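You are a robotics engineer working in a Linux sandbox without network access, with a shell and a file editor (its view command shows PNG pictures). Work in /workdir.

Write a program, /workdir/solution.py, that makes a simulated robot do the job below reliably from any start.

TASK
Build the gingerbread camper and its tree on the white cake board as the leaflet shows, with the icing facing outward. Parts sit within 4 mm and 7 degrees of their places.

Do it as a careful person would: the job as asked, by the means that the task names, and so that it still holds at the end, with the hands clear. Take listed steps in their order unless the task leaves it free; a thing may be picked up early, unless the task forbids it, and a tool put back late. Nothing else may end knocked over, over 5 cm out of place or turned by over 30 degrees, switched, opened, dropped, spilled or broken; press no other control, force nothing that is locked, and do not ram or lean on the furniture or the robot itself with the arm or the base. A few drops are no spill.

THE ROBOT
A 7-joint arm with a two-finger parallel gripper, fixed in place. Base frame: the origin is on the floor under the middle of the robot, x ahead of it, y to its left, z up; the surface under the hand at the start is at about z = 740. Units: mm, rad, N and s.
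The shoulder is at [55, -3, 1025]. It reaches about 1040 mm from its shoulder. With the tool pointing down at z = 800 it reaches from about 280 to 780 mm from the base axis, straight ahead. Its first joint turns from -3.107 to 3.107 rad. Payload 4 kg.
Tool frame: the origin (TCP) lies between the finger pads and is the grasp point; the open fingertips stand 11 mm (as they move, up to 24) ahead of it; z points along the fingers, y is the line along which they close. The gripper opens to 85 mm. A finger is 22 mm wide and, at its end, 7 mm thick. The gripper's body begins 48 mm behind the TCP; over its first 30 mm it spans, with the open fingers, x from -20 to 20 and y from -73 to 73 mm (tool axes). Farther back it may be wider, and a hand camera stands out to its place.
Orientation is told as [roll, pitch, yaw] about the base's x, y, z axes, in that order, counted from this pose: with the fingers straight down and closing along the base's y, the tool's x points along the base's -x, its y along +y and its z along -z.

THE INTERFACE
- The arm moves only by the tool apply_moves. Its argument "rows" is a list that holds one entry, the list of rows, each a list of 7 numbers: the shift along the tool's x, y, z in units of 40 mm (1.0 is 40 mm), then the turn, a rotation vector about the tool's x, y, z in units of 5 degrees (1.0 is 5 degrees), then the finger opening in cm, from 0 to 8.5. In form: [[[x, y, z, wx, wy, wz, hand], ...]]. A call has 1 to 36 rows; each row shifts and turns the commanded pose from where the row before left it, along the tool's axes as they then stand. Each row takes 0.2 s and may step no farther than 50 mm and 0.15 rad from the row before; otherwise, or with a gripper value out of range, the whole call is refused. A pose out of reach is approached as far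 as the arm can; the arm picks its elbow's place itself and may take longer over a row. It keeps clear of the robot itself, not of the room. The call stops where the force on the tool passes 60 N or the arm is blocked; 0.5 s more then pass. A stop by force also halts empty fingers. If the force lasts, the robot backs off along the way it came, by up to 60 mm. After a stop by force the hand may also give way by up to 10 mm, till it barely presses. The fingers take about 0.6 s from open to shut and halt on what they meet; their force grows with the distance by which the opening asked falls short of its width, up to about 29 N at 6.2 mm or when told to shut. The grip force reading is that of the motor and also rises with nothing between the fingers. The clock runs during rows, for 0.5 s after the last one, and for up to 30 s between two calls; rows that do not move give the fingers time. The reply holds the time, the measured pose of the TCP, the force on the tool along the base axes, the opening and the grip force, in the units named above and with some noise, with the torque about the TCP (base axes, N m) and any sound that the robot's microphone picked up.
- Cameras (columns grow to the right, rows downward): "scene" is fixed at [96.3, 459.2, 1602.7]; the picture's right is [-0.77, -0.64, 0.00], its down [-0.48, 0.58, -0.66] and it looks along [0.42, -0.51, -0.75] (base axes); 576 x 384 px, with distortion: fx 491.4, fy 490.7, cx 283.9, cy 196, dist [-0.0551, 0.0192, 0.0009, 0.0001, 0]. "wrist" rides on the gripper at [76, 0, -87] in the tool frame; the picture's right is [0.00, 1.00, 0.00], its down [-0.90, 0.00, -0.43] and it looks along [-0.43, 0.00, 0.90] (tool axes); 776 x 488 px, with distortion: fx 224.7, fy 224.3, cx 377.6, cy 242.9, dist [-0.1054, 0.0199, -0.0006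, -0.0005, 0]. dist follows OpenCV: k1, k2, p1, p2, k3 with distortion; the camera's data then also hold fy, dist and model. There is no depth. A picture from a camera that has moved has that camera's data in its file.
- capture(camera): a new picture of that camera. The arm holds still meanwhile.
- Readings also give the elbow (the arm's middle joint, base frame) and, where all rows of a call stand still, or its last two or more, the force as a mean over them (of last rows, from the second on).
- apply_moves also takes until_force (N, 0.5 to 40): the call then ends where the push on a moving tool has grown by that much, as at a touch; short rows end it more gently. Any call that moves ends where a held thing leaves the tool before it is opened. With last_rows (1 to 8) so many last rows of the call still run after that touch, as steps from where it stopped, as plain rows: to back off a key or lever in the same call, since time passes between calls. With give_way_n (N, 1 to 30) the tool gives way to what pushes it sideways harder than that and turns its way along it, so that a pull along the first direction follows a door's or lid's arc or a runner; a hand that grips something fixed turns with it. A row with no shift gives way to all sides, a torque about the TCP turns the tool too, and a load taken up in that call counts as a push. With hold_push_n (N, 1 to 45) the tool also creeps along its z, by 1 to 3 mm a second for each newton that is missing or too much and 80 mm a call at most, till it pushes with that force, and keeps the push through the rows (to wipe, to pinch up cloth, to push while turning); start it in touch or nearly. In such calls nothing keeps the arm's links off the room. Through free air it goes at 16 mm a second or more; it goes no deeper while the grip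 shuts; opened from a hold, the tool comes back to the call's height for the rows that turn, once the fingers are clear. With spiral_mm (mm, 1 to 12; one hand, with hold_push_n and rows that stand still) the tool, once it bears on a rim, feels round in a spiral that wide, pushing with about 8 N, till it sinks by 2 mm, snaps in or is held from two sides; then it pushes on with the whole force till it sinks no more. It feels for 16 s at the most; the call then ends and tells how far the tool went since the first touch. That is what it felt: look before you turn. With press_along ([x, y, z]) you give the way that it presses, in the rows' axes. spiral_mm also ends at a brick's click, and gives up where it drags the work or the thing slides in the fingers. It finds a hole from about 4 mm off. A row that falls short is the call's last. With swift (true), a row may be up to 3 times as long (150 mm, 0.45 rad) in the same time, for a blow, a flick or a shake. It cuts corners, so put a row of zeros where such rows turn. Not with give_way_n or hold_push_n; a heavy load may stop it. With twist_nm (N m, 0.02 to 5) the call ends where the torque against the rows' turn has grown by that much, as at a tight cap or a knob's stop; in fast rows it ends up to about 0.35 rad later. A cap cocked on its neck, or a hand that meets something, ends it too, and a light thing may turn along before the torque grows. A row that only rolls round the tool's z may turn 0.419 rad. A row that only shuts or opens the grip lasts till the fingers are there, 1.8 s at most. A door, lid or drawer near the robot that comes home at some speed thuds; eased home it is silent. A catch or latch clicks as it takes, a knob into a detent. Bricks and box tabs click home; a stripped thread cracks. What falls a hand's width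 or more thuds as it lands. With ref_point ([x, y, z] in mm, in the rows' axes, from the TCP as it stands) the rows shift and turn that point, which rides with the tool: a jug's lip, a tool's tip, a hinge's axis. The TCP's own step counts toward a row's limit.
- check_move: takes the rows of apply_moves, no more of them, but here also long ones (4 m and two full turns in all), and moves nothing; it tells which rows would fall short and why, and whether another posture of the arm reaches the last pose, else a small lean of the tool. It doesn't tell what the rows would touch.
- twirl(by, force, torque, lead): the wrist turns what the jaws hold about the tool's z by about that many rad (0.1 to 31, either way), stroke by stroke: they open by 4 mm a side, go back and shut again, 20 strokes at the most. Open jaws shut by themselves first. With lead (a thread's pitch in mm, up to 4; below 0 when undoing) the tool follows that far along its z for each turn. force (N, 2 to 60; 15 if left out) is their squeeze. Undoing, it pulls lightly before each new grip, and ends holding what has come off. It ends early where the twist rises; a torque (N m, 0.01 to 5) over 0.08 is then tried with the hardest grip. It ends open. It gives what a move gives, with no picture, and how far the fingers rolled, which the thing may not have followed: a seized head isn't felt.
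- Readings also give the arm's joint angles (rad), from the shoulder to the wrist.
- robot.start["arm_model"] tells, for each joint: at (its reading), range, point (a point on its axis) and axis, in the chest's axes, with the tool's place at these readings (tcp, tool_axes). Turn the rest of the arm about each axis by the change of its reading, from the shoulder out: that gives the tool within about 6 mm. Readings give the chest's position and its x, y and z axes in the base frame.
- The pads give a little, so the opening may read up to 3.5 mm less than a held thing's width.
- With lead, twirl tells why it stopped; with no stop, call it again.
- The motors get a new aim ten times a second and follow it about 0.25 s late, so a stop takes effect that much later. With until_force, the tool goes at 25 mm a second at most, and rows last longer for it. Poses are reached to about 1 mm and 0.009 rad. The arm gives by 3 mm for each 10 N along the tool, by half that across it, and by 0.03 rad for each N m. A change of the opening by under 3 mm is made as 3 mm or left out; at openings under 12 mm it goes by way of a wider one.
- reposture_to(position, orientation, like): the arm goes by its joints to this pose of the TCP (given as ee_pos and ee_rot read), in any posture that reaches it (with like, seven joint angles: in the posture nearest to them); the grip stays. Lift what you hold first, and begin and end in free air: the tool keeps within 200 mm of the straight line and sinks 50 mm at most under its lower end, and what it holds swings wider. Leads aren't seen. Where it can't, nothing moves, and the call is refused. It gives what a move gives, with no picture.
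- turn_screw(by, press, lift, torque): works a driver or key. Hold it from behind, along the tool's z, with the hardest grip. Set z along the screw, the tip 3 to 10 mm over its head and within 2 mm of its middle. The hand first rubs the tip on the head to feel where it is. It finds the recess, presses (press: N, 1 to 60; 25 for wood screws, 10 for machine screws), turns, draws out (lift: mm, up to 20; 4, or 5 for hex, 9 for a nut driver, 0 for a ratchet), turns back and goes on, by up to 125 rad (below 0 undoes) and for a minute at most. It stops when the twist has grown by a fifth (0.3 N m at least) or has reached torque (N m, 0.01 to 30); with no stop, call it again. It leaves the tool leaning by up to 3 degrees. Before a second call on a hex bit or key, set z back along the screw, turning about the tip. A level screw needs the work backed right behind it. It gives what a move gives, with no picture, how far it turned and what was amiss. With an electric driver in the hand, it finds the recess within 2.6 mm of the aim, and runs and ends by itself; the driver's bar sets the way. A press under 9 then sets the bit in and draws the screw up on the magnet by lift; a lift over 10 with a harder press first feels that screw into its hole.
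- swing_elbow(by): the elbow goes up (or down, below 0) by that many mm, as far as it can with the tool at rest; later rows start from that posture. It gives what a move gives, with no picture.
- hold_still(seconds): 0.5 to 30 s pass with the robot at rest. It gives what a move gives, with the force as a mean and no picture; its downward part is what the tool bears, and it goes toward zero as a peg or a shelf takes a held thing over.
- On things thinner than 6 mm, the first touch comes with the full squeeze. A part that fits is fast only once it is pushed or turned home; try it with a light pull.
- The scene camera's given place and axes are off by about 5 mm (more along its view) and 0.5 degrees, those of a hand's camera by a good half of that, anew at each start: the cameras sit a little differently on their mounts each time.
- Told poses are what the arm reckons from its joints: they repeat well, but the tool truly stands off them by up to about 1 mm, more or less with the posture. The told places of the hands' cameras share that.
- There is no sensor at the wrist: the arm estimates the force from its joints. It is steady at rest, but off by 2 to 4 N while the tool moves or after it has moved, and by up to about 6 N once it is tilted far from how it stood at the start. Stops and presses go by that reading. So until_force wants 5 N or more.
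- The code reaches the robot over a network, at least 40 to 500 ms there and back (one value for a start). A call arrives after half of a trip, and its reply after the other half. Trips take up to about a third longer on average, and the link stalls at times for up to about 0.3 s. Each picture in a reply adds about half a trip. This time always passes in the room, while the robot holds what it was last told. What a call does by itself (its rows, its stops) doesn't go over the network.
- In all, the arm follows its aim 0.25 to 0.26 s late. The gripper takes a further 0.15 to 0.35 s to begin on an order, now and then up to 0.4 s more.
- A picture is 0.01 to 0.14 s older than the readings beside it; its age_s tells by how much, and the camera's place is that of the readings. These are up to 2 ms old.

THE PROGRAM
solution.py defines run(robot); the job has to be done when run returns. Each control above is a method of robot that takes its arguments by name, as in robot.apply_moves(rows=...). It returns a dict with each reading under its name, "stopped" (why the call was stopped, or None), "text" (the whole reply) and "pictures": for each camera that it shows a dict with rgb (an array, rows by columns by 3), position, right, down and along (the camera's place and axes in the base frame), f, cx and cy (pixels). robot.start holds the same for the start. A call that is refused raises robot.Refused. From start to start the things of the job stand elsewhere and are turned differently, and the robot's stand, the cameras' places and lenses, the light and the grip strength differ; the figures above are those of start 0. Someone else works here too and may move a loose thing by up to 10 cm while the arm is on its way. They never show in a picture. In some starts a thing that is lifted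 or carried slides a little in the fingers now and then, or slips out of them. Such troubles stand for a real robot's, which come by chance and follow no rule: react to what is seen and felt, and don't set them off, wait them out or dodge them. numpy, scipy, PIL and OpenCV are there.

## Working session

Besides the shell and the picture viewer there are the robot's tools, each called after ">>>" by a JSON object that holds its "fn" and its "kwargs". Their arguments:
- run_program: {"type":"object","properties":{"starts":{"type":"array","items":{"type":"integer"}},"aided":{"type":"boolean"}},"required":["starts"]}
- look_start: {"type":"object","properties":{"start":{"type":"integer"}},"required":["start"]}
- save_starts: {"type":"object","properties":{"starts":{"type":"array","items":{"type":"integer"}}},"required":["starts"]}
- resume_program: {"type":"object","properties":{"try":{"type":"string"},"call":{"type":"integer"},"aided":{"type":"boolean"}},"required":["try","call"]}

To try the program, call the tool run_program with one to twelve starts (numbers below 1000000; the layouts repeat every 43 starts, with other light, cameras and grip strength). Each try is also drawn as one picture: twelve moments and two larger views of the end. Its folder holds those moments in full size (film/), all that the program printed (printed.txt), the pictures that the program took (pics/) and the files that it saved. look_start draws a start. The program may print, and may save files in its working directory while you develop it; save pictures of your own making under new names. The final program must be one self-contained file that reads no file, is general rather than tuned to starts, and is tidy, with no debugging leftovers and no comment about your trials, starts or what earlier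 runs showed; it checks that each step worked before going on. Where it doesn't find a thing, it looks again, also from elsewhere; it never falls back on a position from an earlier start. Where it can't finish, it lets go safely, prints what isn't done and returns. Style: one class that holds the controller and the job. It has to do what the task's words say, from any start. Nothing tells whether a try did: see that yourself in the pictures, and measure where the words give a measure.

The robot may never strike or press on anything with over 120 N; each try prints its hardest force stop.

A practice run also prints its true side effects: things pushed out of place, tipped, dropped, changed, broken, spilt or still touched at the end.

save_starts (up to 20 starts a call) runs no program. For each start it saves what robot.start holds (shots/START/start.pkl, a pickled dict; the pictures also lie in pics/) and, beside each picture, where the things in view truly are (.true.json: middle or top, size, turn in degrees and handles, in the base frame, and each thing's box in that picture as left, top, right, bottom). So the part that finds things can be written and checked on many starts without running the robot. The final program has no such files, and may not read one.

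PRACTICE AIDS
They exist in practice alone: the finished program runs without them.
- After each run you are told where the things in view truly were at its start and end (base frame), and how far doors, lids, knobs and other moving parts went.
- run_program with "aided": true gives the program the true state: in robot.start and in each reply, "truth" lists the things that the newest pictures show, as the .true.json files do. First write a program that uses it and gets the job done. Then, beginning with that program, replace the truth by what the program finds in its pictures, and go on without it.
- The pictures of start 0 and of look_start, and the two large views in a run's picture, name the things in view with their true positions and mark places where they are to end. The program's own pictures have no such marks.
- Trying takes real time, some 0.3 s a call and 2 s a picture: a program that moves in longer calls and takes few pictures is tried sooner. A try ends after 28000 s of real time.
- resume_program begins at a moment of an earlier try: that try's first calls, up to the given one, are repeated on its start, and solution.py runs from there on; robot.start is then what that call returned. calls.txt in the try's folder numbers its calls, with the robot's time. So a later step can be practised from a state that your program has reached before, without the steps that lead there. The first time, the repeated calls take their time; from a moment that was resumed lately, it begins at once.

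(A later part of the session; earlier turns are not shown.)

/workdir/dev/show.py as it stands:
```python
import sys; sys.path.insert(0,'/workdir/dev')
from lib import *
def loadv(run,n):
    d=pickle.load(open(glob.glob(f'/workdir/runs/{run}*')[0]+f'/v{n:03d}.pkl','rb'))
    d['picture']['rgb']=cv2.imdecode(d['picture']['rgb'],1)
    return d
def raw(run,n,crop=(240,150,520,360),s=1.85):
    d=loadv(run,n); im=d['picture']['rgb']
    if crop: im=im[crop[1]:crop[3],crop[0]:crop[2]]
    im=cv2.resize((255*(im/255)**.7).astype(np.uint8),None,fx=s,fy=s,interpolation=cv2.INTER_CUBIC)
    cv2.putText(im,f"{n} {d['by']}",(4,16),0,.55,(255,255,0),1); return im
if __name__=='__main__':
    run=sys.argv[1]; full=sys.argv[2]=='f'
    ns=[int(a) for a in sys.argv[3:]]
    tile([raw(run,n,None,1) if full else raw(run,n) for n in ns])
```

>>> {"fn": "run_program", "kwargs": {"starts": [0,1,5,6,7,8,9,10], "aided": true}}

```text
start 0: the program ran to its end; ended at 469 s after 314 calls; force stops 0; side effects: none; picture: runs/021_start0/film.png
truly, at the start (base frame, mm): slotted cake board middle [482.0, -109.0, 751.0], turned -18.0 degrees; door side cookie middle [454.0, 194.0, 801.0], turned -72.0 degrees; window side cookie middle [525.0, 218.0, 801.0], turned 108.0 degrees; end wall cookie middle [581.0, 287.0, 793.0], turned -72.0 degrees; chocolate wheel cookie middle [365.0, -360.0, 771.0], turned -93.0 degrees; end wall cookie middle [611.0, 196.0, 793.0], turned -72.0 degrees; chocolate wheel cookie middle [360.0, -452.0, 771.0], turned -93.0 degrees; roof cookie middle [569.0, -335.0, 751.0], turned 179.0 degrees; red gumdrop middle [314.0, -458.0, 772.0], turned -93.0 degrees; green gumdrop middle [321.0, -349.0, 772.0], turned -93.0 degrees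; yellow gumdrop middle [318.0, -404.0, 772.0], turned -93.0 degrees; forked tree cookie middle [420.0, -364.0, 792.0], turned -93.0 degrees; pointed tree cookie middle [415.0, -456.0, 796.0], turned -93.0 degrees; small cookie holder middle [373.0, -407.0, 751.0], turned -93.0 degrees
truly, at the end (base frame, mm): slotted cake board middle [482.0, -109.0, 751.0], turned -18.0 degrees; door side cookie middle [436.0, -133.0, 801.0], turned -18.0 degrees; window side cookie middle [459.0, -63.0, 801.0], turned 162.0 degrees; chocolate wheel cookie middle [443.0, -42.0, 771.0], turned -18.0 degrees; end wall cookie middle [611.0, 196.0, 793.0], turned -72.0 degrees; roof cookie middle [448.0, -100.0, 855.0], turned -18.0 degrees; red gumdrop middle [400.0, -85.0, 861.0], turned -48.0 degrees; green gumdrop middle [347.0, -420.0, 772.0], turned -86.0 degrees; yellow gumdrop middle [502.0, -95.0, 861.0], turned -48.0 degrees; forked tree cookie middle [571.0, -138.0, 792.0], turned -18.0 degrees; pointed tree cookie middle [571.0, -138.0, 809.0], turned 72.0 degrees; small cookie holder middle [373.0, -407.0, 751.0], turned -93.0 degrees; leaflet middle [787.0, -144.0, 873.0], turned -89.0 degrees

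start 1: the program ran to its end; ended at 485 s after 323 calls; force stops 0; side effects: none; picture: runs/021_start1/film.png
truly, at the start (base frame, mm): slotted cake board middle [344.0, -504.0, 751.0], turned -34.0 degrees; door side cookie middle [495.0, -235.0, 801.0], turned -134.0 degrees; window side cookie middle [549.0, -287.0, 801.0], turned 46.0 degrees; end wall cookie middle [636.0, -305.0, 793.0], turned -134.0 degrees; chocolate wheel cookie middle [139.0, -564.0, 771.0], turned -133.0 degrees; end wall cookie middle [570.0, -374.0, 793.0], turned -134.0 degrees; chocolate wheel cookie middle [77.0, -632.0, 771.0], turned -133.0 degrees; roof cookie middle [198.0, -800.0, 751.0], turned -152.0 degrees; red gumdrop middle [37.0, -608.0, 772.0], turned -133.0 degrees; green gumdrop middle [112.0, -527.0, 772.0], turned -133.0 degrees; yellow gumdrop middle [75.0, -567.0, 772.0], turned -133.0 degrees; forked tree cookie middle [179.0, -602.0, 792.0], turned -133.0 degrees; pointed tree cookie middle [117.0, -669.0, 796.0], turned -133.0 degrees; large cookie holder middle [549.0, -287.0, 751.0], turned -134.0 degrees; camping bowl middle [711.0, -131.0, 764.0], turned -135.0 degrees; camping bowl middle [714.0, 14.0, 764.0], turned -135.0 degrees
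truly, at the end (base frame, mm): slotted cake board middle [344.0, -504.0, 751.0], turned -34.0 degrees; door side cookie middle [293.0, -514.0, 801.0], turned -34.0 degrees; window side cookie middle [335.0, -453.0, 801.0], turned 146.0 degrees; chocolate wheel cookie middle [324.0, -428.0, 771.0], turned 146.0 degrees; end wall cookie middle [570.0, -374.0, 793.0], turned -134.0 degrees; chocolate wheel cookie middle [266.0, -515.0, 771.0], turned 146.0 degrees; roof cookie middle [313.0, -483.0, 855.0], turned -35.0 degrees; red gumdrop middle [272.0, -454.0, 861.0], turned -95.0 degrees; green gumdrop middle [343.0, -529.0, 861.0], turned -125.0 degrees; yellow gumdrop middle [75.0, -568.0, 772.0], turned -133.0 degrees; forked tree cookie middle [421.0, -556.0, 792.0], turned -34.0 degrees; pointed tree cookie middle [420.0, -557.0, 809.0], turned -124.0 degrees; small cookie holder middle [115.0, -605.0, 751.0], turned -133.0 degrees; leaflet middle [577.0, -721.0, 873.0], turned -141.0 degrees; large cookie holder middle [549.0, -287.0, 751.0], turned -134.0 degrees

start 5: the program ran to its end; ended at 425 s after 314 calls; force stops 0; side effects: none; picture: runs/021_start5/film.png
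truly, at the start (base frame, mm): slotted cake board middle [433.0, -377.0, 751.0], turned -60.0 degrees; door side cookie middle [586.0, -123.0, 801.0], turned -146.0 degrees; window side cookie middle [628.0, -185.0, 801.0], turned 34.0 degrees; end wall cookie middle [710.0, -220.0, 793.0], turned -146.0 degrees; chocolate wheel cookie middle [211.0, -435.0, 771.0], turned -134.0 degrees; end wall cookie middle [630.0, -274.0, 793.0], turned -146.0 degrees; chocolate wheel cookie middle [148.0, -502.0, 771.0], turned -134.0 degrees; roof cookie middle [332.0, -661.0, 751.0], turned -44.0 degrees; red gumdrop middle [109.0, -477.0, 772.0], turned -134.0 degrees; green gumdrop middle [185.0, -398.0, 772.0], turned -134.0 degrees; yellow gumdrop middle [147.0, -437.0, 772.0], turned -134.0 degrees; forked tree cookie middle [251.0, -474.0, 792.0], turned -134.0 degrees; pointed tree cookie middle [187.0, -540.0, 796.0], turned -134.0 degrees; small cookie holder middle [187.0, -475.0, 751.0], turned -134.0 degrees; large cookie holder middle [628.0, -185.0, 751.0], turned -146.0 degrees
truly, at the end (base frame, mm): slotted cake board middle [433.0, -377.0, 751.0], turned -60.0 degrees; door side cookie middle [383.0, -364.0, 801.0], turned -60.0 degrees; window side cookie middle [447.0, -327.0, 801.0], turned 120.0 degrees; chocolate wheel cookie middle [450.0, -301.0, 771.0], turned -60.0 degrees; chocolate wheel cookie middle [358.0, -353.0, 771.0], turned -60.0 degrees; roof cookie middle [415.0, -345.0, 855.0], turned -60.0 degrees; red gumdrop middle [390.0, -302.0, 861.0], turned -90.0 degrees; green gumdrop middle [421.0, -400.0, 861.0], turned -120.0 degrees; yellow gumdrop middle [459.0, -378.0, 861.0], turned -90.0 degrees; forked tree cookie middle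 [479.0, -458.0, 792.0], turned -60.0 degrees; pointed tree cookie middle [480.0, -459.0, 809.0], turned 30.0 degrees; small cookie holder middle [187.0, -475.0, 751.0], turned -134.0 degrees; leaflet middle [662.0, -561.0, 873.0], turned -129.0 degrees; large cookie holder middle [628.0, -185.0, 751.0], turned -146.0 degrees

start 6: the program ran to its end; ended at 496 s after 304 calls; force stops 0; side effects: none; picture: runs/021_start6/film.png
truly, at the start (base frame, mm): slotted cake board middle [436.0, -430.0, 751.0], turned -125.0 degrees; door side cookie middle [558.0, -131.0, 801.0], turned -143.0 degrees; window side cookie middle [603.0, -191.0, 801.0], turned 37.0 degrees; end wall cookie middle [687.0, -222.0, 793.0], turned -143.0 degrees; chocolate wheel cookie middle [183.0, -508.0, 771.0], turned -139.0 degrees; end wall cookie middle [610.0, -279.0, 793.0], turned -143.0 degrees; chocolate wheel cookie middle [113.0, -568.0, 771.0], turned -139.0 degrees; roof cookie middle [402.0, -765.0, 751.0], turned -173.0 degrees; red gumdrop middle [77.0, -540.0, 772.0], turned -139.0 degrees; green gumdrop middle [160.0, -468.0, 772.0], turned -139.0 degrees; yellow gumdrop middle [118.0, -504.0, 772.0], turned -139.0 degrees; forked tree cookie middle [218.0, -550.0, 792.0], turned -139.0 degrees; pointed tree cookie middle [148.0, -610.0, 796.0], turned -139.0 degrees; large cookie holder middle [603.0, -191.0, 751.0], turned -143.0 degrees
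truly, at the end (base frame, mm): slotted cake board middle [436.0, -430.0, 751.0], turned -125.0 degrees; door side cookie middle [427.0, -379.0, 801.0], turned -125.0 degrees; window side cookie middle [487.0, -422.0, 801.0], turned 54.0 degrees; end wall cookie middle [421.0, -451.0, 793.0], turned -35.0 degrees; chocolate wheel cookie middle [426.0, -353.0, 771.0], turned -125.0 degrees; roof cookie middle [457.0, -402.0, 855.0], turned -125.0 degrees; red gumdrop middle [485.0, -361.0, 861.0], turned -97.0 degrees; green gumdrop middle [409.0, -430.0, 861.0], turned -126.0 degrees; yellow gumdrop middle [445.0, -456.0, 861.0], turned -96.0 degrees; forked tree cookie middle [381.0, -506.0, 792.0], turned -125.0 degrees; pointed tree cookie middle [382.0, -506.0, 809.0], turned -35.0 degrees; small cookie holder middle [154.0, -546.0, 751.0], turned -139.0 degrees; leaflet middle [691.0, -581.0, 873.0], turned -145.0 degrees; large cookie holder middle [603.0, -191.0, 751.0], turned -143.0 degrees

start 7: the program crashed; ended at 349 s after 202 calls; force stops 0; side effects: gb roof is still touched; picture: runs/021_start7/film.png
truly, at the start (base frame, mm): slotted cake board middle [405.0, -488.0, 751.0], turned 49.0 degrees; door side cookie middle [555.0, -206.0, 801.0], turned -127.0 degrees; window side cookie middle [615.0, -251.0, 801.0], turned 53.0 degrees; end wall cookie middle [704.0, -258.0, 793.0], turned -127.0 degrees; chocolate wheel cookie middle [103.0, -519.0, 771.0], turned -123.0 degrees; end wall cookie middle [646.0, -335.0, 793.0], turned -127.0 degrees; chocolate wheel cookie middle [53.0, -596.0, 771.0], turned -123.0 degrees; roof cookie middle [206.0, -742.0, 751.0], turned 131.0 degrees; red gumdrop middle [10.0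, -580.0, 772.0], turned -123.0 degrees; green gumdrop middle [70.0, -487.0, 772.0], turned -123.0 degrees; yellow gumdrop middle [40.0, -533.0, 772.0], turned -123.0 degrees; forked tree cookie middle [149.0, -549.0, 792.0], turned -123.0 degrees; pointed tree cookie middle [99.0, -626.0, 796.0], turned -123.0 degrees; large cookie holder middle [615.0, -251.0, 751.0], turned -127.0 degrees; camping bowl middle [711.0, -60.0, 764.0], turned -135.0 degrees
truly, at the end (base frame, mm): slotted cake board middle [405.0, -488.0, 751.0], turned 49.0 degrees; door side cookie middle [408.0, -540.0, 801.0], turned 49.0 degrees; window side cookie middle [353.0, -491.0, 801.0], turned -131.0 degrees; end wall cookie middle [421.0, -469.0, 793.0], turned 139.0 degrees; chocolate wheel cookie middle [326.0, -498.0, 771.0], turned -131.0 degrees; end wall cookie middle [340.0, -562.0, 793.0], turned -41.0 degrees; roof cookie middle [-99.0, -540.0, 1049.0], turned 170.0 degrees; red gumdrop middle [10.0, -580.0, 772.0], turned -123.0 degrees; green gumdrop middle [70.0, -487.0, 772.0], turned -123.0 degrees; yellow gumdrop middle [40.0, -533.0, 772.0], turned -123.0 degrees; forked tree cookie middle [149.0, -549.0, 792.0], turned -123.0 degrees; pointed tree cookie middle [99.0, -626.0, 796.0], turned -123.0 degrees; small cookie holder middle [87.0, -563.0, 751.0], turned -123.0 degrees
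Traceback (most recent call last):
  File "solution.py", line 943, in run
    CamperBuilder(robot).build()
    ~~~~~~~~~~~~~~~~~~~~~~~~~~^^
  File "solution.py", line 937, in build
    self.install(part)
    ~~~~~~~~~~~~^^^^^^
  File "solution.py", line 923, in install
    self.place(part, host, goals[choice])
    ~~~~~~~~~~^^^^^^^^^^^^^^^^^^^^^^^^^^^
  File "solution.py", line 897, in place
    self.find(ground, self.where(ground)[:2, 3])
    ~~~~~~~~~^^^^^^^^^^^^^^^^^^^^^^^^^^^^^^^^^^^
  File "solution.py", line 790, in find
    raise RuntimeError(f"the {name} was not found")
RuntimeError: the cake board was not found

start 8: the program crashed; ended at 418 s after 242 calls; force stops 0; side effects: gb roof is still touched; picture: runs/021_start8/film.png
truly, at the start (base frame, mm): slotted cake board middle [504.0, -127.0, 751.0], turned -163.0 degrees; door side cookie middle [403.0, 141.0, 801.0], turned -68.0 degrees; window side cookie middle [472.0, 169.0, 801.0], turned 112.0 degrees; end wall cookie middle [525.0, 241.0, 793.0], turned -68.0 degrees; chocolate wheel cookie middle [422.0, -399.0, 771.0], turned -76.0 degrees; end wall cookie middle [560.0, 152.0, 793.0], turned -68.0 degrees; chocolate wheel cookie middle [443.0, -488.0, 771.0], turned -76.0 degrees; roof cookie middle [628.0, -444.0, 751.0], turned 106.0 degrees; red gumdrop middle [402.0, -507.0, 772.0], turned -76.0 degrees; green gumdrop middle [376.0, -400.0, 772.0], turned -76.0 degrees; yellow gumdrop middle [389.0, -454.0, 772.0], turned -76.0 degrees; forked tree cookie middle [475.0, -386.0, 792.0], turned -76.0 degrees; pointed tree cookie middle [497.0, -475.0, 796.0], turned -76.0 degrees; small cookie holder middle [442.0, -441.0, 751.0], turned -76.0 degrees
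truly, at the end (base frame, mm): slotted cake board middle [504.0, -127.0, 751.0], turned -163.0 degrees; door side cookie middle [529.0, -81.0, 801.0], turned -163.0 degrees; window side cookie middle [551.0, -151.0, 801.0], turned 17.0 degrees; end wall cookie middle [480.0, -134.0, 793.0], turned -73.0 degrees; end wall cookie middle [560.0, 152.0, 793.0], turned -68.0 degrees; chocolate wheel cookie middle [545.0, -60.0, 771.0], turned -163.0 degrees; roof cookie middle [-100.0, -540.0, 1050.0], turned 170.0 degrees; red gumdrop middle [402.0, -507.0, 772.0], turned -76.0 degrees; green gumdrop middle [376.0, -400.0, 772.0], turned -76.0 degrees; yellow gumdrop middle [389.0, -454.0, 772.0], turned -76.0 degrees; forked tree cookie middle [475.0, -386.0, 792.0], turned -76.0 degrees; pointed tree cookie middle [497.0, -475.0, 796.0], turned -76.0 degrees
Traceback (most recent call last):
  File "solution.py", line 943, in run
    CamperBuilder(robot).build()
    ~~~~~~~~~~~~~~~~~~~~~~~~~~^^
  File "solution.py", line 937, in build
    self.install(part)
    ~~~~~~~~~~~~^^^^^^
  File "solution.py", line 923, in install
    self.place(part, host, goals[choice])
    ~~~~~~~~~~^^^^^^^^^^^^^^^^^^^^^^^^^^^
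  File "solution.py", line 898, in place
    return self.place(part, host, goal)
           ~~~~~~~~~~^^^^^^^^^^^^^^^^^^
  File "solution.py", line 898, in place
    return self.place(part, host, goal)
           ~~~~~~~~~~^^^^^^^^^^^^^^^^^^
  File "solution.py", line 897, in place
    self.find(ground, self.where(ground)[:2, 3])
    ~~~~~~~~~^^^^^^^^^^^^^^^^^^^^^^^^^^^^^^^^^^^
  File "solution.py", line 790, in find
    raise RuntimeError(f"the {name} was not found")
RuntimeError: the cake board was not found

start 9: the program crashed; ended at 397 s after 208 calls; force stops 0; side effects: gb roof is still touched; picture: runs/021_start9/film.png
truly, at the start (base frame, mm): slotted cake board middle [312.0, -374.0, 751.0], turned -123.0 degrees; door side cookie middle [589.0, -191.0, 801.0], turned -137.0 degrees; window side cookie middle [640.0, -246.0, 801.0], turned 43.0 degrees; end wall cookie middle [727.0, -268.0, 793.0], turned -137.0 degrees; chocolate wheel cookie middle [121.0, -534.0, 771.0], turned -143.0 degrees; end wall cookie middle [656.0, -334.0, 793.0], turned -137.0 degrees; chocolate wheel cookie middle [47.0, -589.0, 771.0], turned -143.0 degrees; roof cookie middle [245.0, -727.0, 751.0], turned 106.0 degrees; red gumdrop middle [13.0, -558.0, 772.0], turned -143.0 degrees; green gumdrop middle [102.0, -492.0, 772.0], turned -143.0 degrees; yellow gumdrop middle [57.0, -525.0, 772.0], turned -143.0 degrees; forked tree cookie middle [154.0, -578.0, 792.0], turned -143.0 degrees; pointed tree cookie middle [80.0, -633.0, 796.0], turned -143.0 degrees; large cookie holder middle [640.0, -246.0, 751.0], turned -137.0 degrees
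truly, at the end (base frame, mm): slotted cake board middle [312.0, -374.0, 751.0], turned -123.0 degrees; door side cookie middle [301.0, -323.0, 801.0], turned -122.0 degrees; window side cookie middle [364.0, -363.0, 801.0], turned 58.0 degrees; end wall cookie middle [300.0, -395.0, 793.0], turned -33.0 degrees; end wall cookie middle [657.0, -334.0, 793.0], turned -137.0 degrees; chocolate wheel cookie middle [300.0, -296.0, 771.0], turned -123.0 degrees; roof cookie middle [-100.0, -540.0, 1050.0], turned 170.0 degrees; red gumdrop middle [13.0, -558.0, 772.0], turned -143.0 degrees; green gumdrop middle [102.0, -492.0, 772.0], turned -143.0 degrees; yellow gumdrop middle [57.0, -525.0, 772.0], turned -143.0 degrees; forked tree cookie middle [154.0, -578.0, 792.0], turned -143.0 degrees; pointed tree cookie middle [80.0, -633.0, 796.0], turned -143.0 degrees; small cookie holder middle [90.0, -569.0, 751.0], turned -143.0 degrees
Traceback (most recent call last):
  File "solution.py", line 943, in run
    CamperBuilder(robot).build()
    ~~~~~~~~~~~~~~~~~~~~~~~~~~^^
  File "solution.py", line 937, in build
    self.install(part)
    ~~~~~~~~~~~~^^^^^^
  File "solution.py", line 923, in install
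    self.place(part, host, goals[choice])
    ~~~~~~~~~~^^^^^^^^^^^^^^^^^^^^^^^^^^^
  File "solution.py", line 897, in place
    self.find(ground, self.where(ground)[:2, 3])
    ~~~~~~~~~^^^^^^^^^^^^^^^^^^^^^^^^^^^^^^^^^^^
  File "solution.py", line 790, in find
    raise RuntimeError(f"the {name} was not found")
RuntimeError: the cake board was not found

start 10: the program ran to its end; ended at 444 s after 317 calls; force stops 0; side effects: gb drop yellow broken; picture: runs/021_start10/film.png
truly, at the start (base frame, mm): slotted cake board middle [239.0, -461.0, 751.0], turned -51.0 degrees; door side cookie middle [372.0, -181.0, 801.0], turned -143.0 degrees; window side cookie middle [417.0, -241.0, 801.0], turned 37.0 degrees; end wall cookie middle [501.0, -271.0, 793.0], turned -143.0 degrees; chocolate wheel cookie middle [37.0, -532.0, 771.0], turned -124.0 degrees; end wall cookie middle [425.0, -330.0, 793.0], turned -143.0 degrees; chocolate wheel cookie middle [-14.0, -609.0, 771.0], turned -124.0 degrees; roof cookie middle [147.0, -740.0, 751.0], turned -140.0 degrees; red gumdrop middle [-56.0, -591.0, 772.0], turned -124.0 degrees; green gumdrop middle [5.0, -500.0, 772.0], turned -124.0 degrees; yellow gumdrop middle [-26.0, -546.0, 772.0], turned -124.0 degrees; forked tree cookie middle [83.0, -563.0, 792.0], turned -124.0 degrees; pointed tree cookie middle [32.0, -640.0, 796.0], turned -124.0 degrees; small cookie holder middle [20.0, -576.0, 751.0], turned -124.0 degrees
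truly, at the end (base frame, mm): slotted cake board middle [239.0, -461.0, 751.0], turned -51.0 degrees; door side cookie middle [186.0, -455.0, 801.0], turned -51.0 degrees; window side cookie middle [244.0, -408.0, 801.0], turned 130.0 degrees; end wall cookie middle [176.0, -384.0, 793.0], turned -141.0 degrees; chocolate wheel cookie middle [160.0, -448.0, 771.0], turned 129.0 degrees; roof cookie middle [215.0, -432.0, 855.0], turned -50.0 degrees; red gumdrop middle [183.0, -393.0, 861.0], turned -110.0 degrees; green gumdrop middle [229.0, -484.0, 861.0], turned -110.0 degrees; yellow gumdrop middle [-25.0, -545.0, 772.0], turned -124.0 degrees; forked tree cookie middle [297.0, -532.0, 792.0], turned -51.0 degrees; pointed tree cookie middle [297.0, -532.0, 809.0], turned -140.0 degrees; small cookie holder middle [20.0, -576.0, 751.0], turned -124.0 degrees; leaflet middle [497.0, -622.0, 873.0], turned -130.0 degrees; large cookie holder middle [417.0, -241.0, 751.0], turned -143.0 degrees
```

```bash
cd /workdir; for s in 0 1 5 6 7 8 9 10; do echo "== start $s"; python3 dev/tl.py 021_start$s; awk '/^STEP/{name=$2" "$3} /grip asked/{g=g" "$3"/"$5"/"$7} /lifted/{if($3<1.5 || split(g,a," ")>1) print name, g, "lift", $2, $3; g=""} /HEARD|stopped/{print name,$0}' runs/021_start$s/log.txt | cut -c1-160; done
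```

```text
== start 0
first wheel  42.90/44.2/1.5 42.80/44.2/2.2 lift 44.2 2.6
rear wall  6.25/7.0/3.7 lift 7.0 0.1
front wall  6.25/6.7/0.2 6.15/6.7/1.9 lift 6.7 1.6
green gumdrop  15.20/14.7/0.0 15.10/14.7/0.2 15.05/14.7/0.0 15.05/14.7/0.0 lift 30.1 0.0
== start 1
first wheel  42.90/44.1/1.3 42.80/44.1/2.8 lift 44.1 2.9
rear wall  6.25/6.8/4.2 lift 7.6 0.0
front wall  6.25/6.8/0.4 6.15/6.8/2.8 lift 6.8 2.7
yellow gumdrop    stopped: stopped in row 1: the held thing left the tool; the commanded pose is now the measured one [ 0.  -0.3 -0.1  0.   0.1 -0.1] [-1.6, -0.
yellow gumdrop  15.20/17.7/0.0 15.10/14.8/0.2 15.05/14.8/0.2 15.05/14.8/0.0 lift 30.8 0.0
== start 5
rear wall  6.25/7.3/0.0 6.15/6.8/1.3 6.10/6.8/3.4 lift 6.8 3.4
== start 6
rear wall  6.25/7.1/0.1 6.15/6.7/1.3 6.10/6.7/3.2 lift 6.7 3.2
== start 7
first wheel  42.90/44.1/0.5 42.80/44.1/2.0 lift 44.1 1.5
== start 8
first wheel  42.90/44.0/1.4 42.80/44.0/2.6 lift 44.0 3.0
rear wall  6.25/7.2/4.1 lift 7.5 0.0
front wall  6.25/6.8/0.1 6.15/6.8/1.6 lift 6.8 2.5
== start 9
rear wall  6.25/6.8/4.2 lift 7.1 0.1
front wall  6.25/6.8/0.2 6.15/6.8/2.4 lift 6.8 3.0
== start 10
first wheel  42.90/44.1/1.4 42.80/44.1/3.7 lift 44.1 3.0
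rear wall  6.25/7.2/0.1 6.15/6.8/1.1 6.10/6.8/3.7 lift 6.8 3.4
yellow gumdrop  15.20/15.6/24.7 lift 16.0 0.2
```

```bash
cd /workdir; ls; ls runs | tail -20; wc -l src/*.py; cat dev/mk.sh; cat src/a_models.py
```

```text
__pycache__
dev
pics
runs
shots
solution.py
src
start0
tmp
015_start0
015_start2
015_start3
015_start4
016_start0
016_start2
016_start3
016_start4
017_start0
018_start4
019_start0
020_start4
021_start0
021_start1
021_start10
021_start5
021_start6
021_start7
021_start8
021_start9
  220 src/a_models.py
  257 src/b_vision.py
  466 src/c_job.py
  943 total
#!/bin/bash
cd /workdir
if [ "$1" = final ]; then cat src/a_models.py src/b_vision.py src/c_job.py | grep -v '#DBG' | cat -s > /tmp/s.py; python3 - <<'P'
import re
s=''.join(l for f in ('a_models','b_vision','c_job') for l in open(f'/workdir/src/{f}.py') if '#DBG' not in l)
s=re.sub(r'\n\n\n+(    )',r'\n\n\1',s); s=re.sub(r'\n\n\n\n+','\n\n\n',s)
open('/workdir/solution.py','w').write(s)
P
else cat src/a_models.py src/b_vision.py src/c_job.py > solution.py; fi
python3 -m py_compile solution.py && wc -l solution.py
"""Builds the gingerbread camper and its tree on the cake board.

Lengths are in mm. A pose is a 4 x 4 matrix. Every thing of the kit has a shape model, which
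is fitted to the edges in the wrist camera's pictures; that camera is calibrated on the board.
"""
from types import SimpleNamespace

import cv2
import numpy as np
from scipy.optimize import least_squares
from scipy.spatial.transform import Rotation

TABLE = 740.0
BASE_HEIGHT = 22.0
UP = np.array([0.0, 0.0, 1.0])

# For each kind of surface: its colour, and how far log(R/G), log(B/G) and log(brightness) stray.
COLOURS = {
    "table": ((135, 139, 118), (0.06, 0.07, 0.30)),
    "white": ((220, 217, 200), (0.08, 0.08, 0.22)),
    "wood": ((168, 141, 95), (0.06, 0.10, 0.32)),
    "cookie": ((116, 68, 41), (0.12, 0.14, 0.40)),
    "chocolate": ((58, 45, 36), (0.12, 0.12, 0.38)),
    "slot": ((84, 79, 69), (0.09, 0.09, 0.38)),
    "red": ((165, 52, 42), (0.28, 0.16, 0.38)),
    "yellow": ((186, 150, 32), (0.10, 0.40, 0.38)),
    "green": ((54, 122, 50), (0.20, 0.20, 0.38)),
    "fir": ((54, 86, 44), (0.15, 0.15, 0.42)),
    "blue": ((112, 142, 150), (0.13, 0.11, 0.35)),
    "hand": ((34, 33, 30), (0.10, 0.10, 0.40)),
}
COLOUR_INDEX = {name: index for index, name in enumerate(COLOURS)}
PALETTE, PALETTE_SPREAD = np.array(list(COLOURS.values()), np.float32).transpose(1, 0, 2)


def pose(x=0.0, y=0.0, z=0.0, yaw=0.0, pitch=0.0, roll=0.0):
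    """A pose from a place and angles in degrees: yaw, then pitch and roll about its own axes."""
    result = np.eye(4)
    result[:3, :3] = Rotation.from_euler("ZYX", [yaw, pitch, roll], degrees=True).as_matrix()
    result[:3, 3] = x, y, z
    return result


def nudge(vector):
    """A pose from a shift and a rotation vector in degrees."""
    result = np.eye(4)
    result[:3, :3] = cv2.Rodrigues(np.radians(np.asarray(vector[3:6], float)))[0]
    result[:3, 3] = vector[:3]
    return result


def difference(first, second):
    """The nudge that leads from the first pose to the second, in the first one's axes."""
    step = np.linalg.inv(first) @ second
    return np.r_[step[:3, 3], Rotation.from_matrix(step[:3, :3]).as_rotvec(degrees=True)]


def moved(frame, points):
    return np.asarray(points, float) @ frame[:3, :3].T + frame[:3, 3]


def shifted(frame, shift):
    result = frame.copy()
    result[:3, 3] += shift
    return result


def rectangle(x, y, width, height):
    return np.array([(-1, -1), (1, -1), (1, 1), (-1, 1)]) * (width / 2, height / 2) + (x, y)


def arc(x, y, radius, first, last, count):
    angles = np.radians(np.linspace(first, last, count))
    return np.c_[x + radius * np.cos(angles), y + radius * np.sin(angles)]


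def circle(radius, count=20):
    return arc(0, 0, radius, 0, 360, count + 1)[:-1]


def mirrored(right_half):
    half = np.asarray(right_half, float)
    return np.vstack([half, half[::-1] * (-1, 1)])


def patch(outline, level, colour, layer=0.0):
    """A flat face; layer lifts it in the depth test alone, to paint it over its ground."""
    return [(np.c_[outline, np.full(len(outline), float(level))], colour, layer)]


def band(lower, upper, colour):
    return [(np.array([lower[i - 1], lower[i], upper[i], upper[i - 1]]), colour, 0.0)
            for i in range(len(lower))]


def prism(outline, low, high, colour):
    bottom, top = patch(outline, low, colour)[0][0], patch(outline, high, colour)[0][0]
    return [(top, colour, 0.0), (bottom[::-1], colour, 0.0)] + band(bottom, top, colour)


def lathe(profile, colour, x=0.0, y=0.0, count=12):
    loops = [patch(circle(radius, count) + (x, y), level, colour)[0][0] for radius, level in profile]
    return [face for pair in zip(loops, loops[1:]) for face in band(*pair, colour)]


def placed(frame, faces):
    return [(moved(frame, corners), colour, layer) for corners, colour, layer in faces]


def upright(faces):
    """Stands a flat drawing on its edge, with its upper face toward -y."""
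    return placed(pose(roll=90), faces)


def make_shape(faces):
    """Prepares faces for drawing, and lays sample points along their edges."""
    loops, normals, samples = [], [], []
    for index, (corners, _, _) in enumerate(faces):
        following = np.roll(corners, -1, axis=0)
        normal = np.cross(corners, following).sum(axis=0)
        normals.append(normal / np.linalg.norm(normal))
        loop = []
        for start, end in zip(corners, following):
            length = np.linalg.norm(end - start)
            along = (end - start) / length
            loop.extend(np.linspace(start, end, int(length // 10) + 1, endpoint=False))
            count = max(1, round(length / (2.0 if length < 12 else 3.5)))
            outward = np.cross(along, normals[-1])
            samples.extend(np.r_[start + along * length * (k + 0.5) / count, along, outward, index]
                           for k in range(count))
        loops.append(np.array(loop))
    samples = np.array(samples)
    return SimpleNamespace(
        corners=np.vstack(loops), ends=np.cumsum([0] + [len(loop) for loop in loops]),
        normals=np.array(normals), colours=np.array([COLOUR_INDEX[face[1]] for face in faces]),
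        layers=np.array([face[2] for face in faces]), points=samples[:, :3],
        alongs=samples[:, 3:6], outwards=samples[:, 6:9], faces=samples[:, 9].astype(int))


def base_faces(width, depth, colour, slots):
    faces = prism(rectangle(0, 0, width, depth), -BASE_HEIGHT, 0, colour)
    for slot in slots:
        faces += patch(rectangle(*slot), -2, "slot", 2.2)
    return faces


def pane(x, y, width, height, colour):
    return (patch(rectangle(x, y, width + 5, height + 5), 4, "white", 0.1)
            + patch(rectangle(x, y, width, height), 4, colour, 0.2))


def side_faces(panes):
    def rounded(inset):
        return np.vstack([arc(66, 16, 16 - inset, -90, 0, 4), arc(48, 48, 34 - inset, 0, 90, 7)])

    outline = mirrored([(30, -12), (30, 0), *rounded(0), (15, 82), (15, 91)])
    faces = prism(outline, -3.5, 3.5, "cookie")
    faces += patch(mirrored(rounded(3.5)), 4, "white") + patch(mirrored(rounded(6.5)), 4, "cookie", 0.05)
    return upright(faces + [face for item in panes for face in pane(*item)])


def wheel_faces():
    faces = (prism(circle(22), -5.5, -2, "chocolate") + prism(circle(22), 2, 5.5, "chocolate")
             + lathe([(21.5, -2), (21.5, 2)], "white", count=20))
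    hub = patch(circle(8.3), 5.7, "white")
    return upright(faces + hub + placed(pose(roll=180), hub))


def roof_faces():
    faces = prism(rectangle(0, 0, 146, 100), 0, 7, "cookie")
    faces += patch(rectangle(0, 0, 143, 97), 7.5, "white") + patch(rectangle(0, 0, 137, 91), 7.5, "cookie", 0.1)
    faces += prism(rectangle(0, 0, 34, 26), 7, 23, "chocolate")
    for y in (-37, 37):
        faces += patch(rectangle(0, y, 32.5, 9), 7, "slot", 0.8)
    for x, y in RINGS.values():
        faces += lathe([(14, 7), (13.5, 10.5), (10.5, 10.5), (10, 7)], "white", x, y)
    return faces


def gumdrop_faces(colour):
    return (lathe([(9, 0), (8.7, 6), (7.5, 14), (6, 18), (3, 19.5)], colour, count=16)
            + patch(circle(3, 16), 19.5, colour))


def hand_faces(opening):
    """A generous outline of the gripper, which hides part of every wrist picture."""
    inner, tip = opening / 2, fingertip(opening)
    pad = [(inner, tip + 1), (inner, tip - 40), (inner + 17, tip - 40), (inner + 9, tip + 1)]
    inner_link = [(inner + 1, tip - 38), (5, -80), (25, -80), (inner + 20, tip - 42)]
    outer_link = [(inner + 12, tip - 38), (50, -80), (78, -80), (inner + 36, tip - 42)]
    faces = placed(pose(yaw=90, roll=90), prism(np.array(pad), -12, 12, "hand")
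                   + prism(np.array(inner_link), -20, 20, "hand") + prism(np.array(outer_link), -14, 14, "hand"))
    return faces + placed(pose(yaw=180), faces) + prism(rectangle(0, 0, 70, 80), -85, -66, "hand")


def fingertip(opening):
    """How far the fingertips stand ahead of the TCP."""
    return 24.0 - 13.0 * (opening / 85.0) ** 2.5


RINGS = {"yellow": (50, 22), "green": (50, -22), "red": (-50, 0)}
BOARD_SLOTS = [(-59, 52.5, 41.4, 12), (-59, -52.5, 41.4, 12), (-37, 37, 61, 7.7), (-37, -37, 61, 7.7),
               (-99, 0, 7.7, 37), (25, 0, 7.7, 37), (93, 0, 37, 7.7)]
END_OUTLINE = mirrored([(18, -12), (18, 0), (32, 0), (32, 75)])
TREE_BOUGHS = [(34, 0), (22, 30), (27, 30), (16, 58), (20, 58)]
FORKED_OUTLINE = mirrored([(18, -12), (18, 0), *TREE_BOUGHS, (13, 72), (4, 72), (4, 36)])
POINTED_OUTLINE = mirrored([(4, 36), (4, 0), *TREE_BOUGHS, (3, 94)])
SHAPES = {name: make_shape(faces) for name, faces in {
    "board": base_faces(280, 170, "white", BOARD_SLOTS) + patch(rectangle(0, -77.9, 260, 5.8), 0.2, "red"),
    "large holder": base_faces(190, 200, "wood", []),
    "small holder": base_faces(180, 150, "wood", []),
    "wheel": wheel_faces(),
    "end wall": upright(prism(END_OUTLINE, -3.5, 3.5, "cookie") + pane(0, 51.5, 42, 23, "blue")),
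    "window side": side_faces([(-34, 54, 44, 24, "blue"), (34, 54, 44, 24, "blue")]),
    "door side": side_faces([(-30, 54, 50, 23, "blue"), (34, 37, 27, 54, "red")]),
    "roof": roof_faces(),
    "forked tree": upright(prism(FORKED_OUTLINE, -3.5, 3.5, "fir")),
    "pointed tree": upright(prism(POINTED_OUTLINE, -3.5, 3.5, "fir")),
    **{f"{colour} gumdrop": gumdrop_faces(colour) for colour in RINGS},
}.items()}
```

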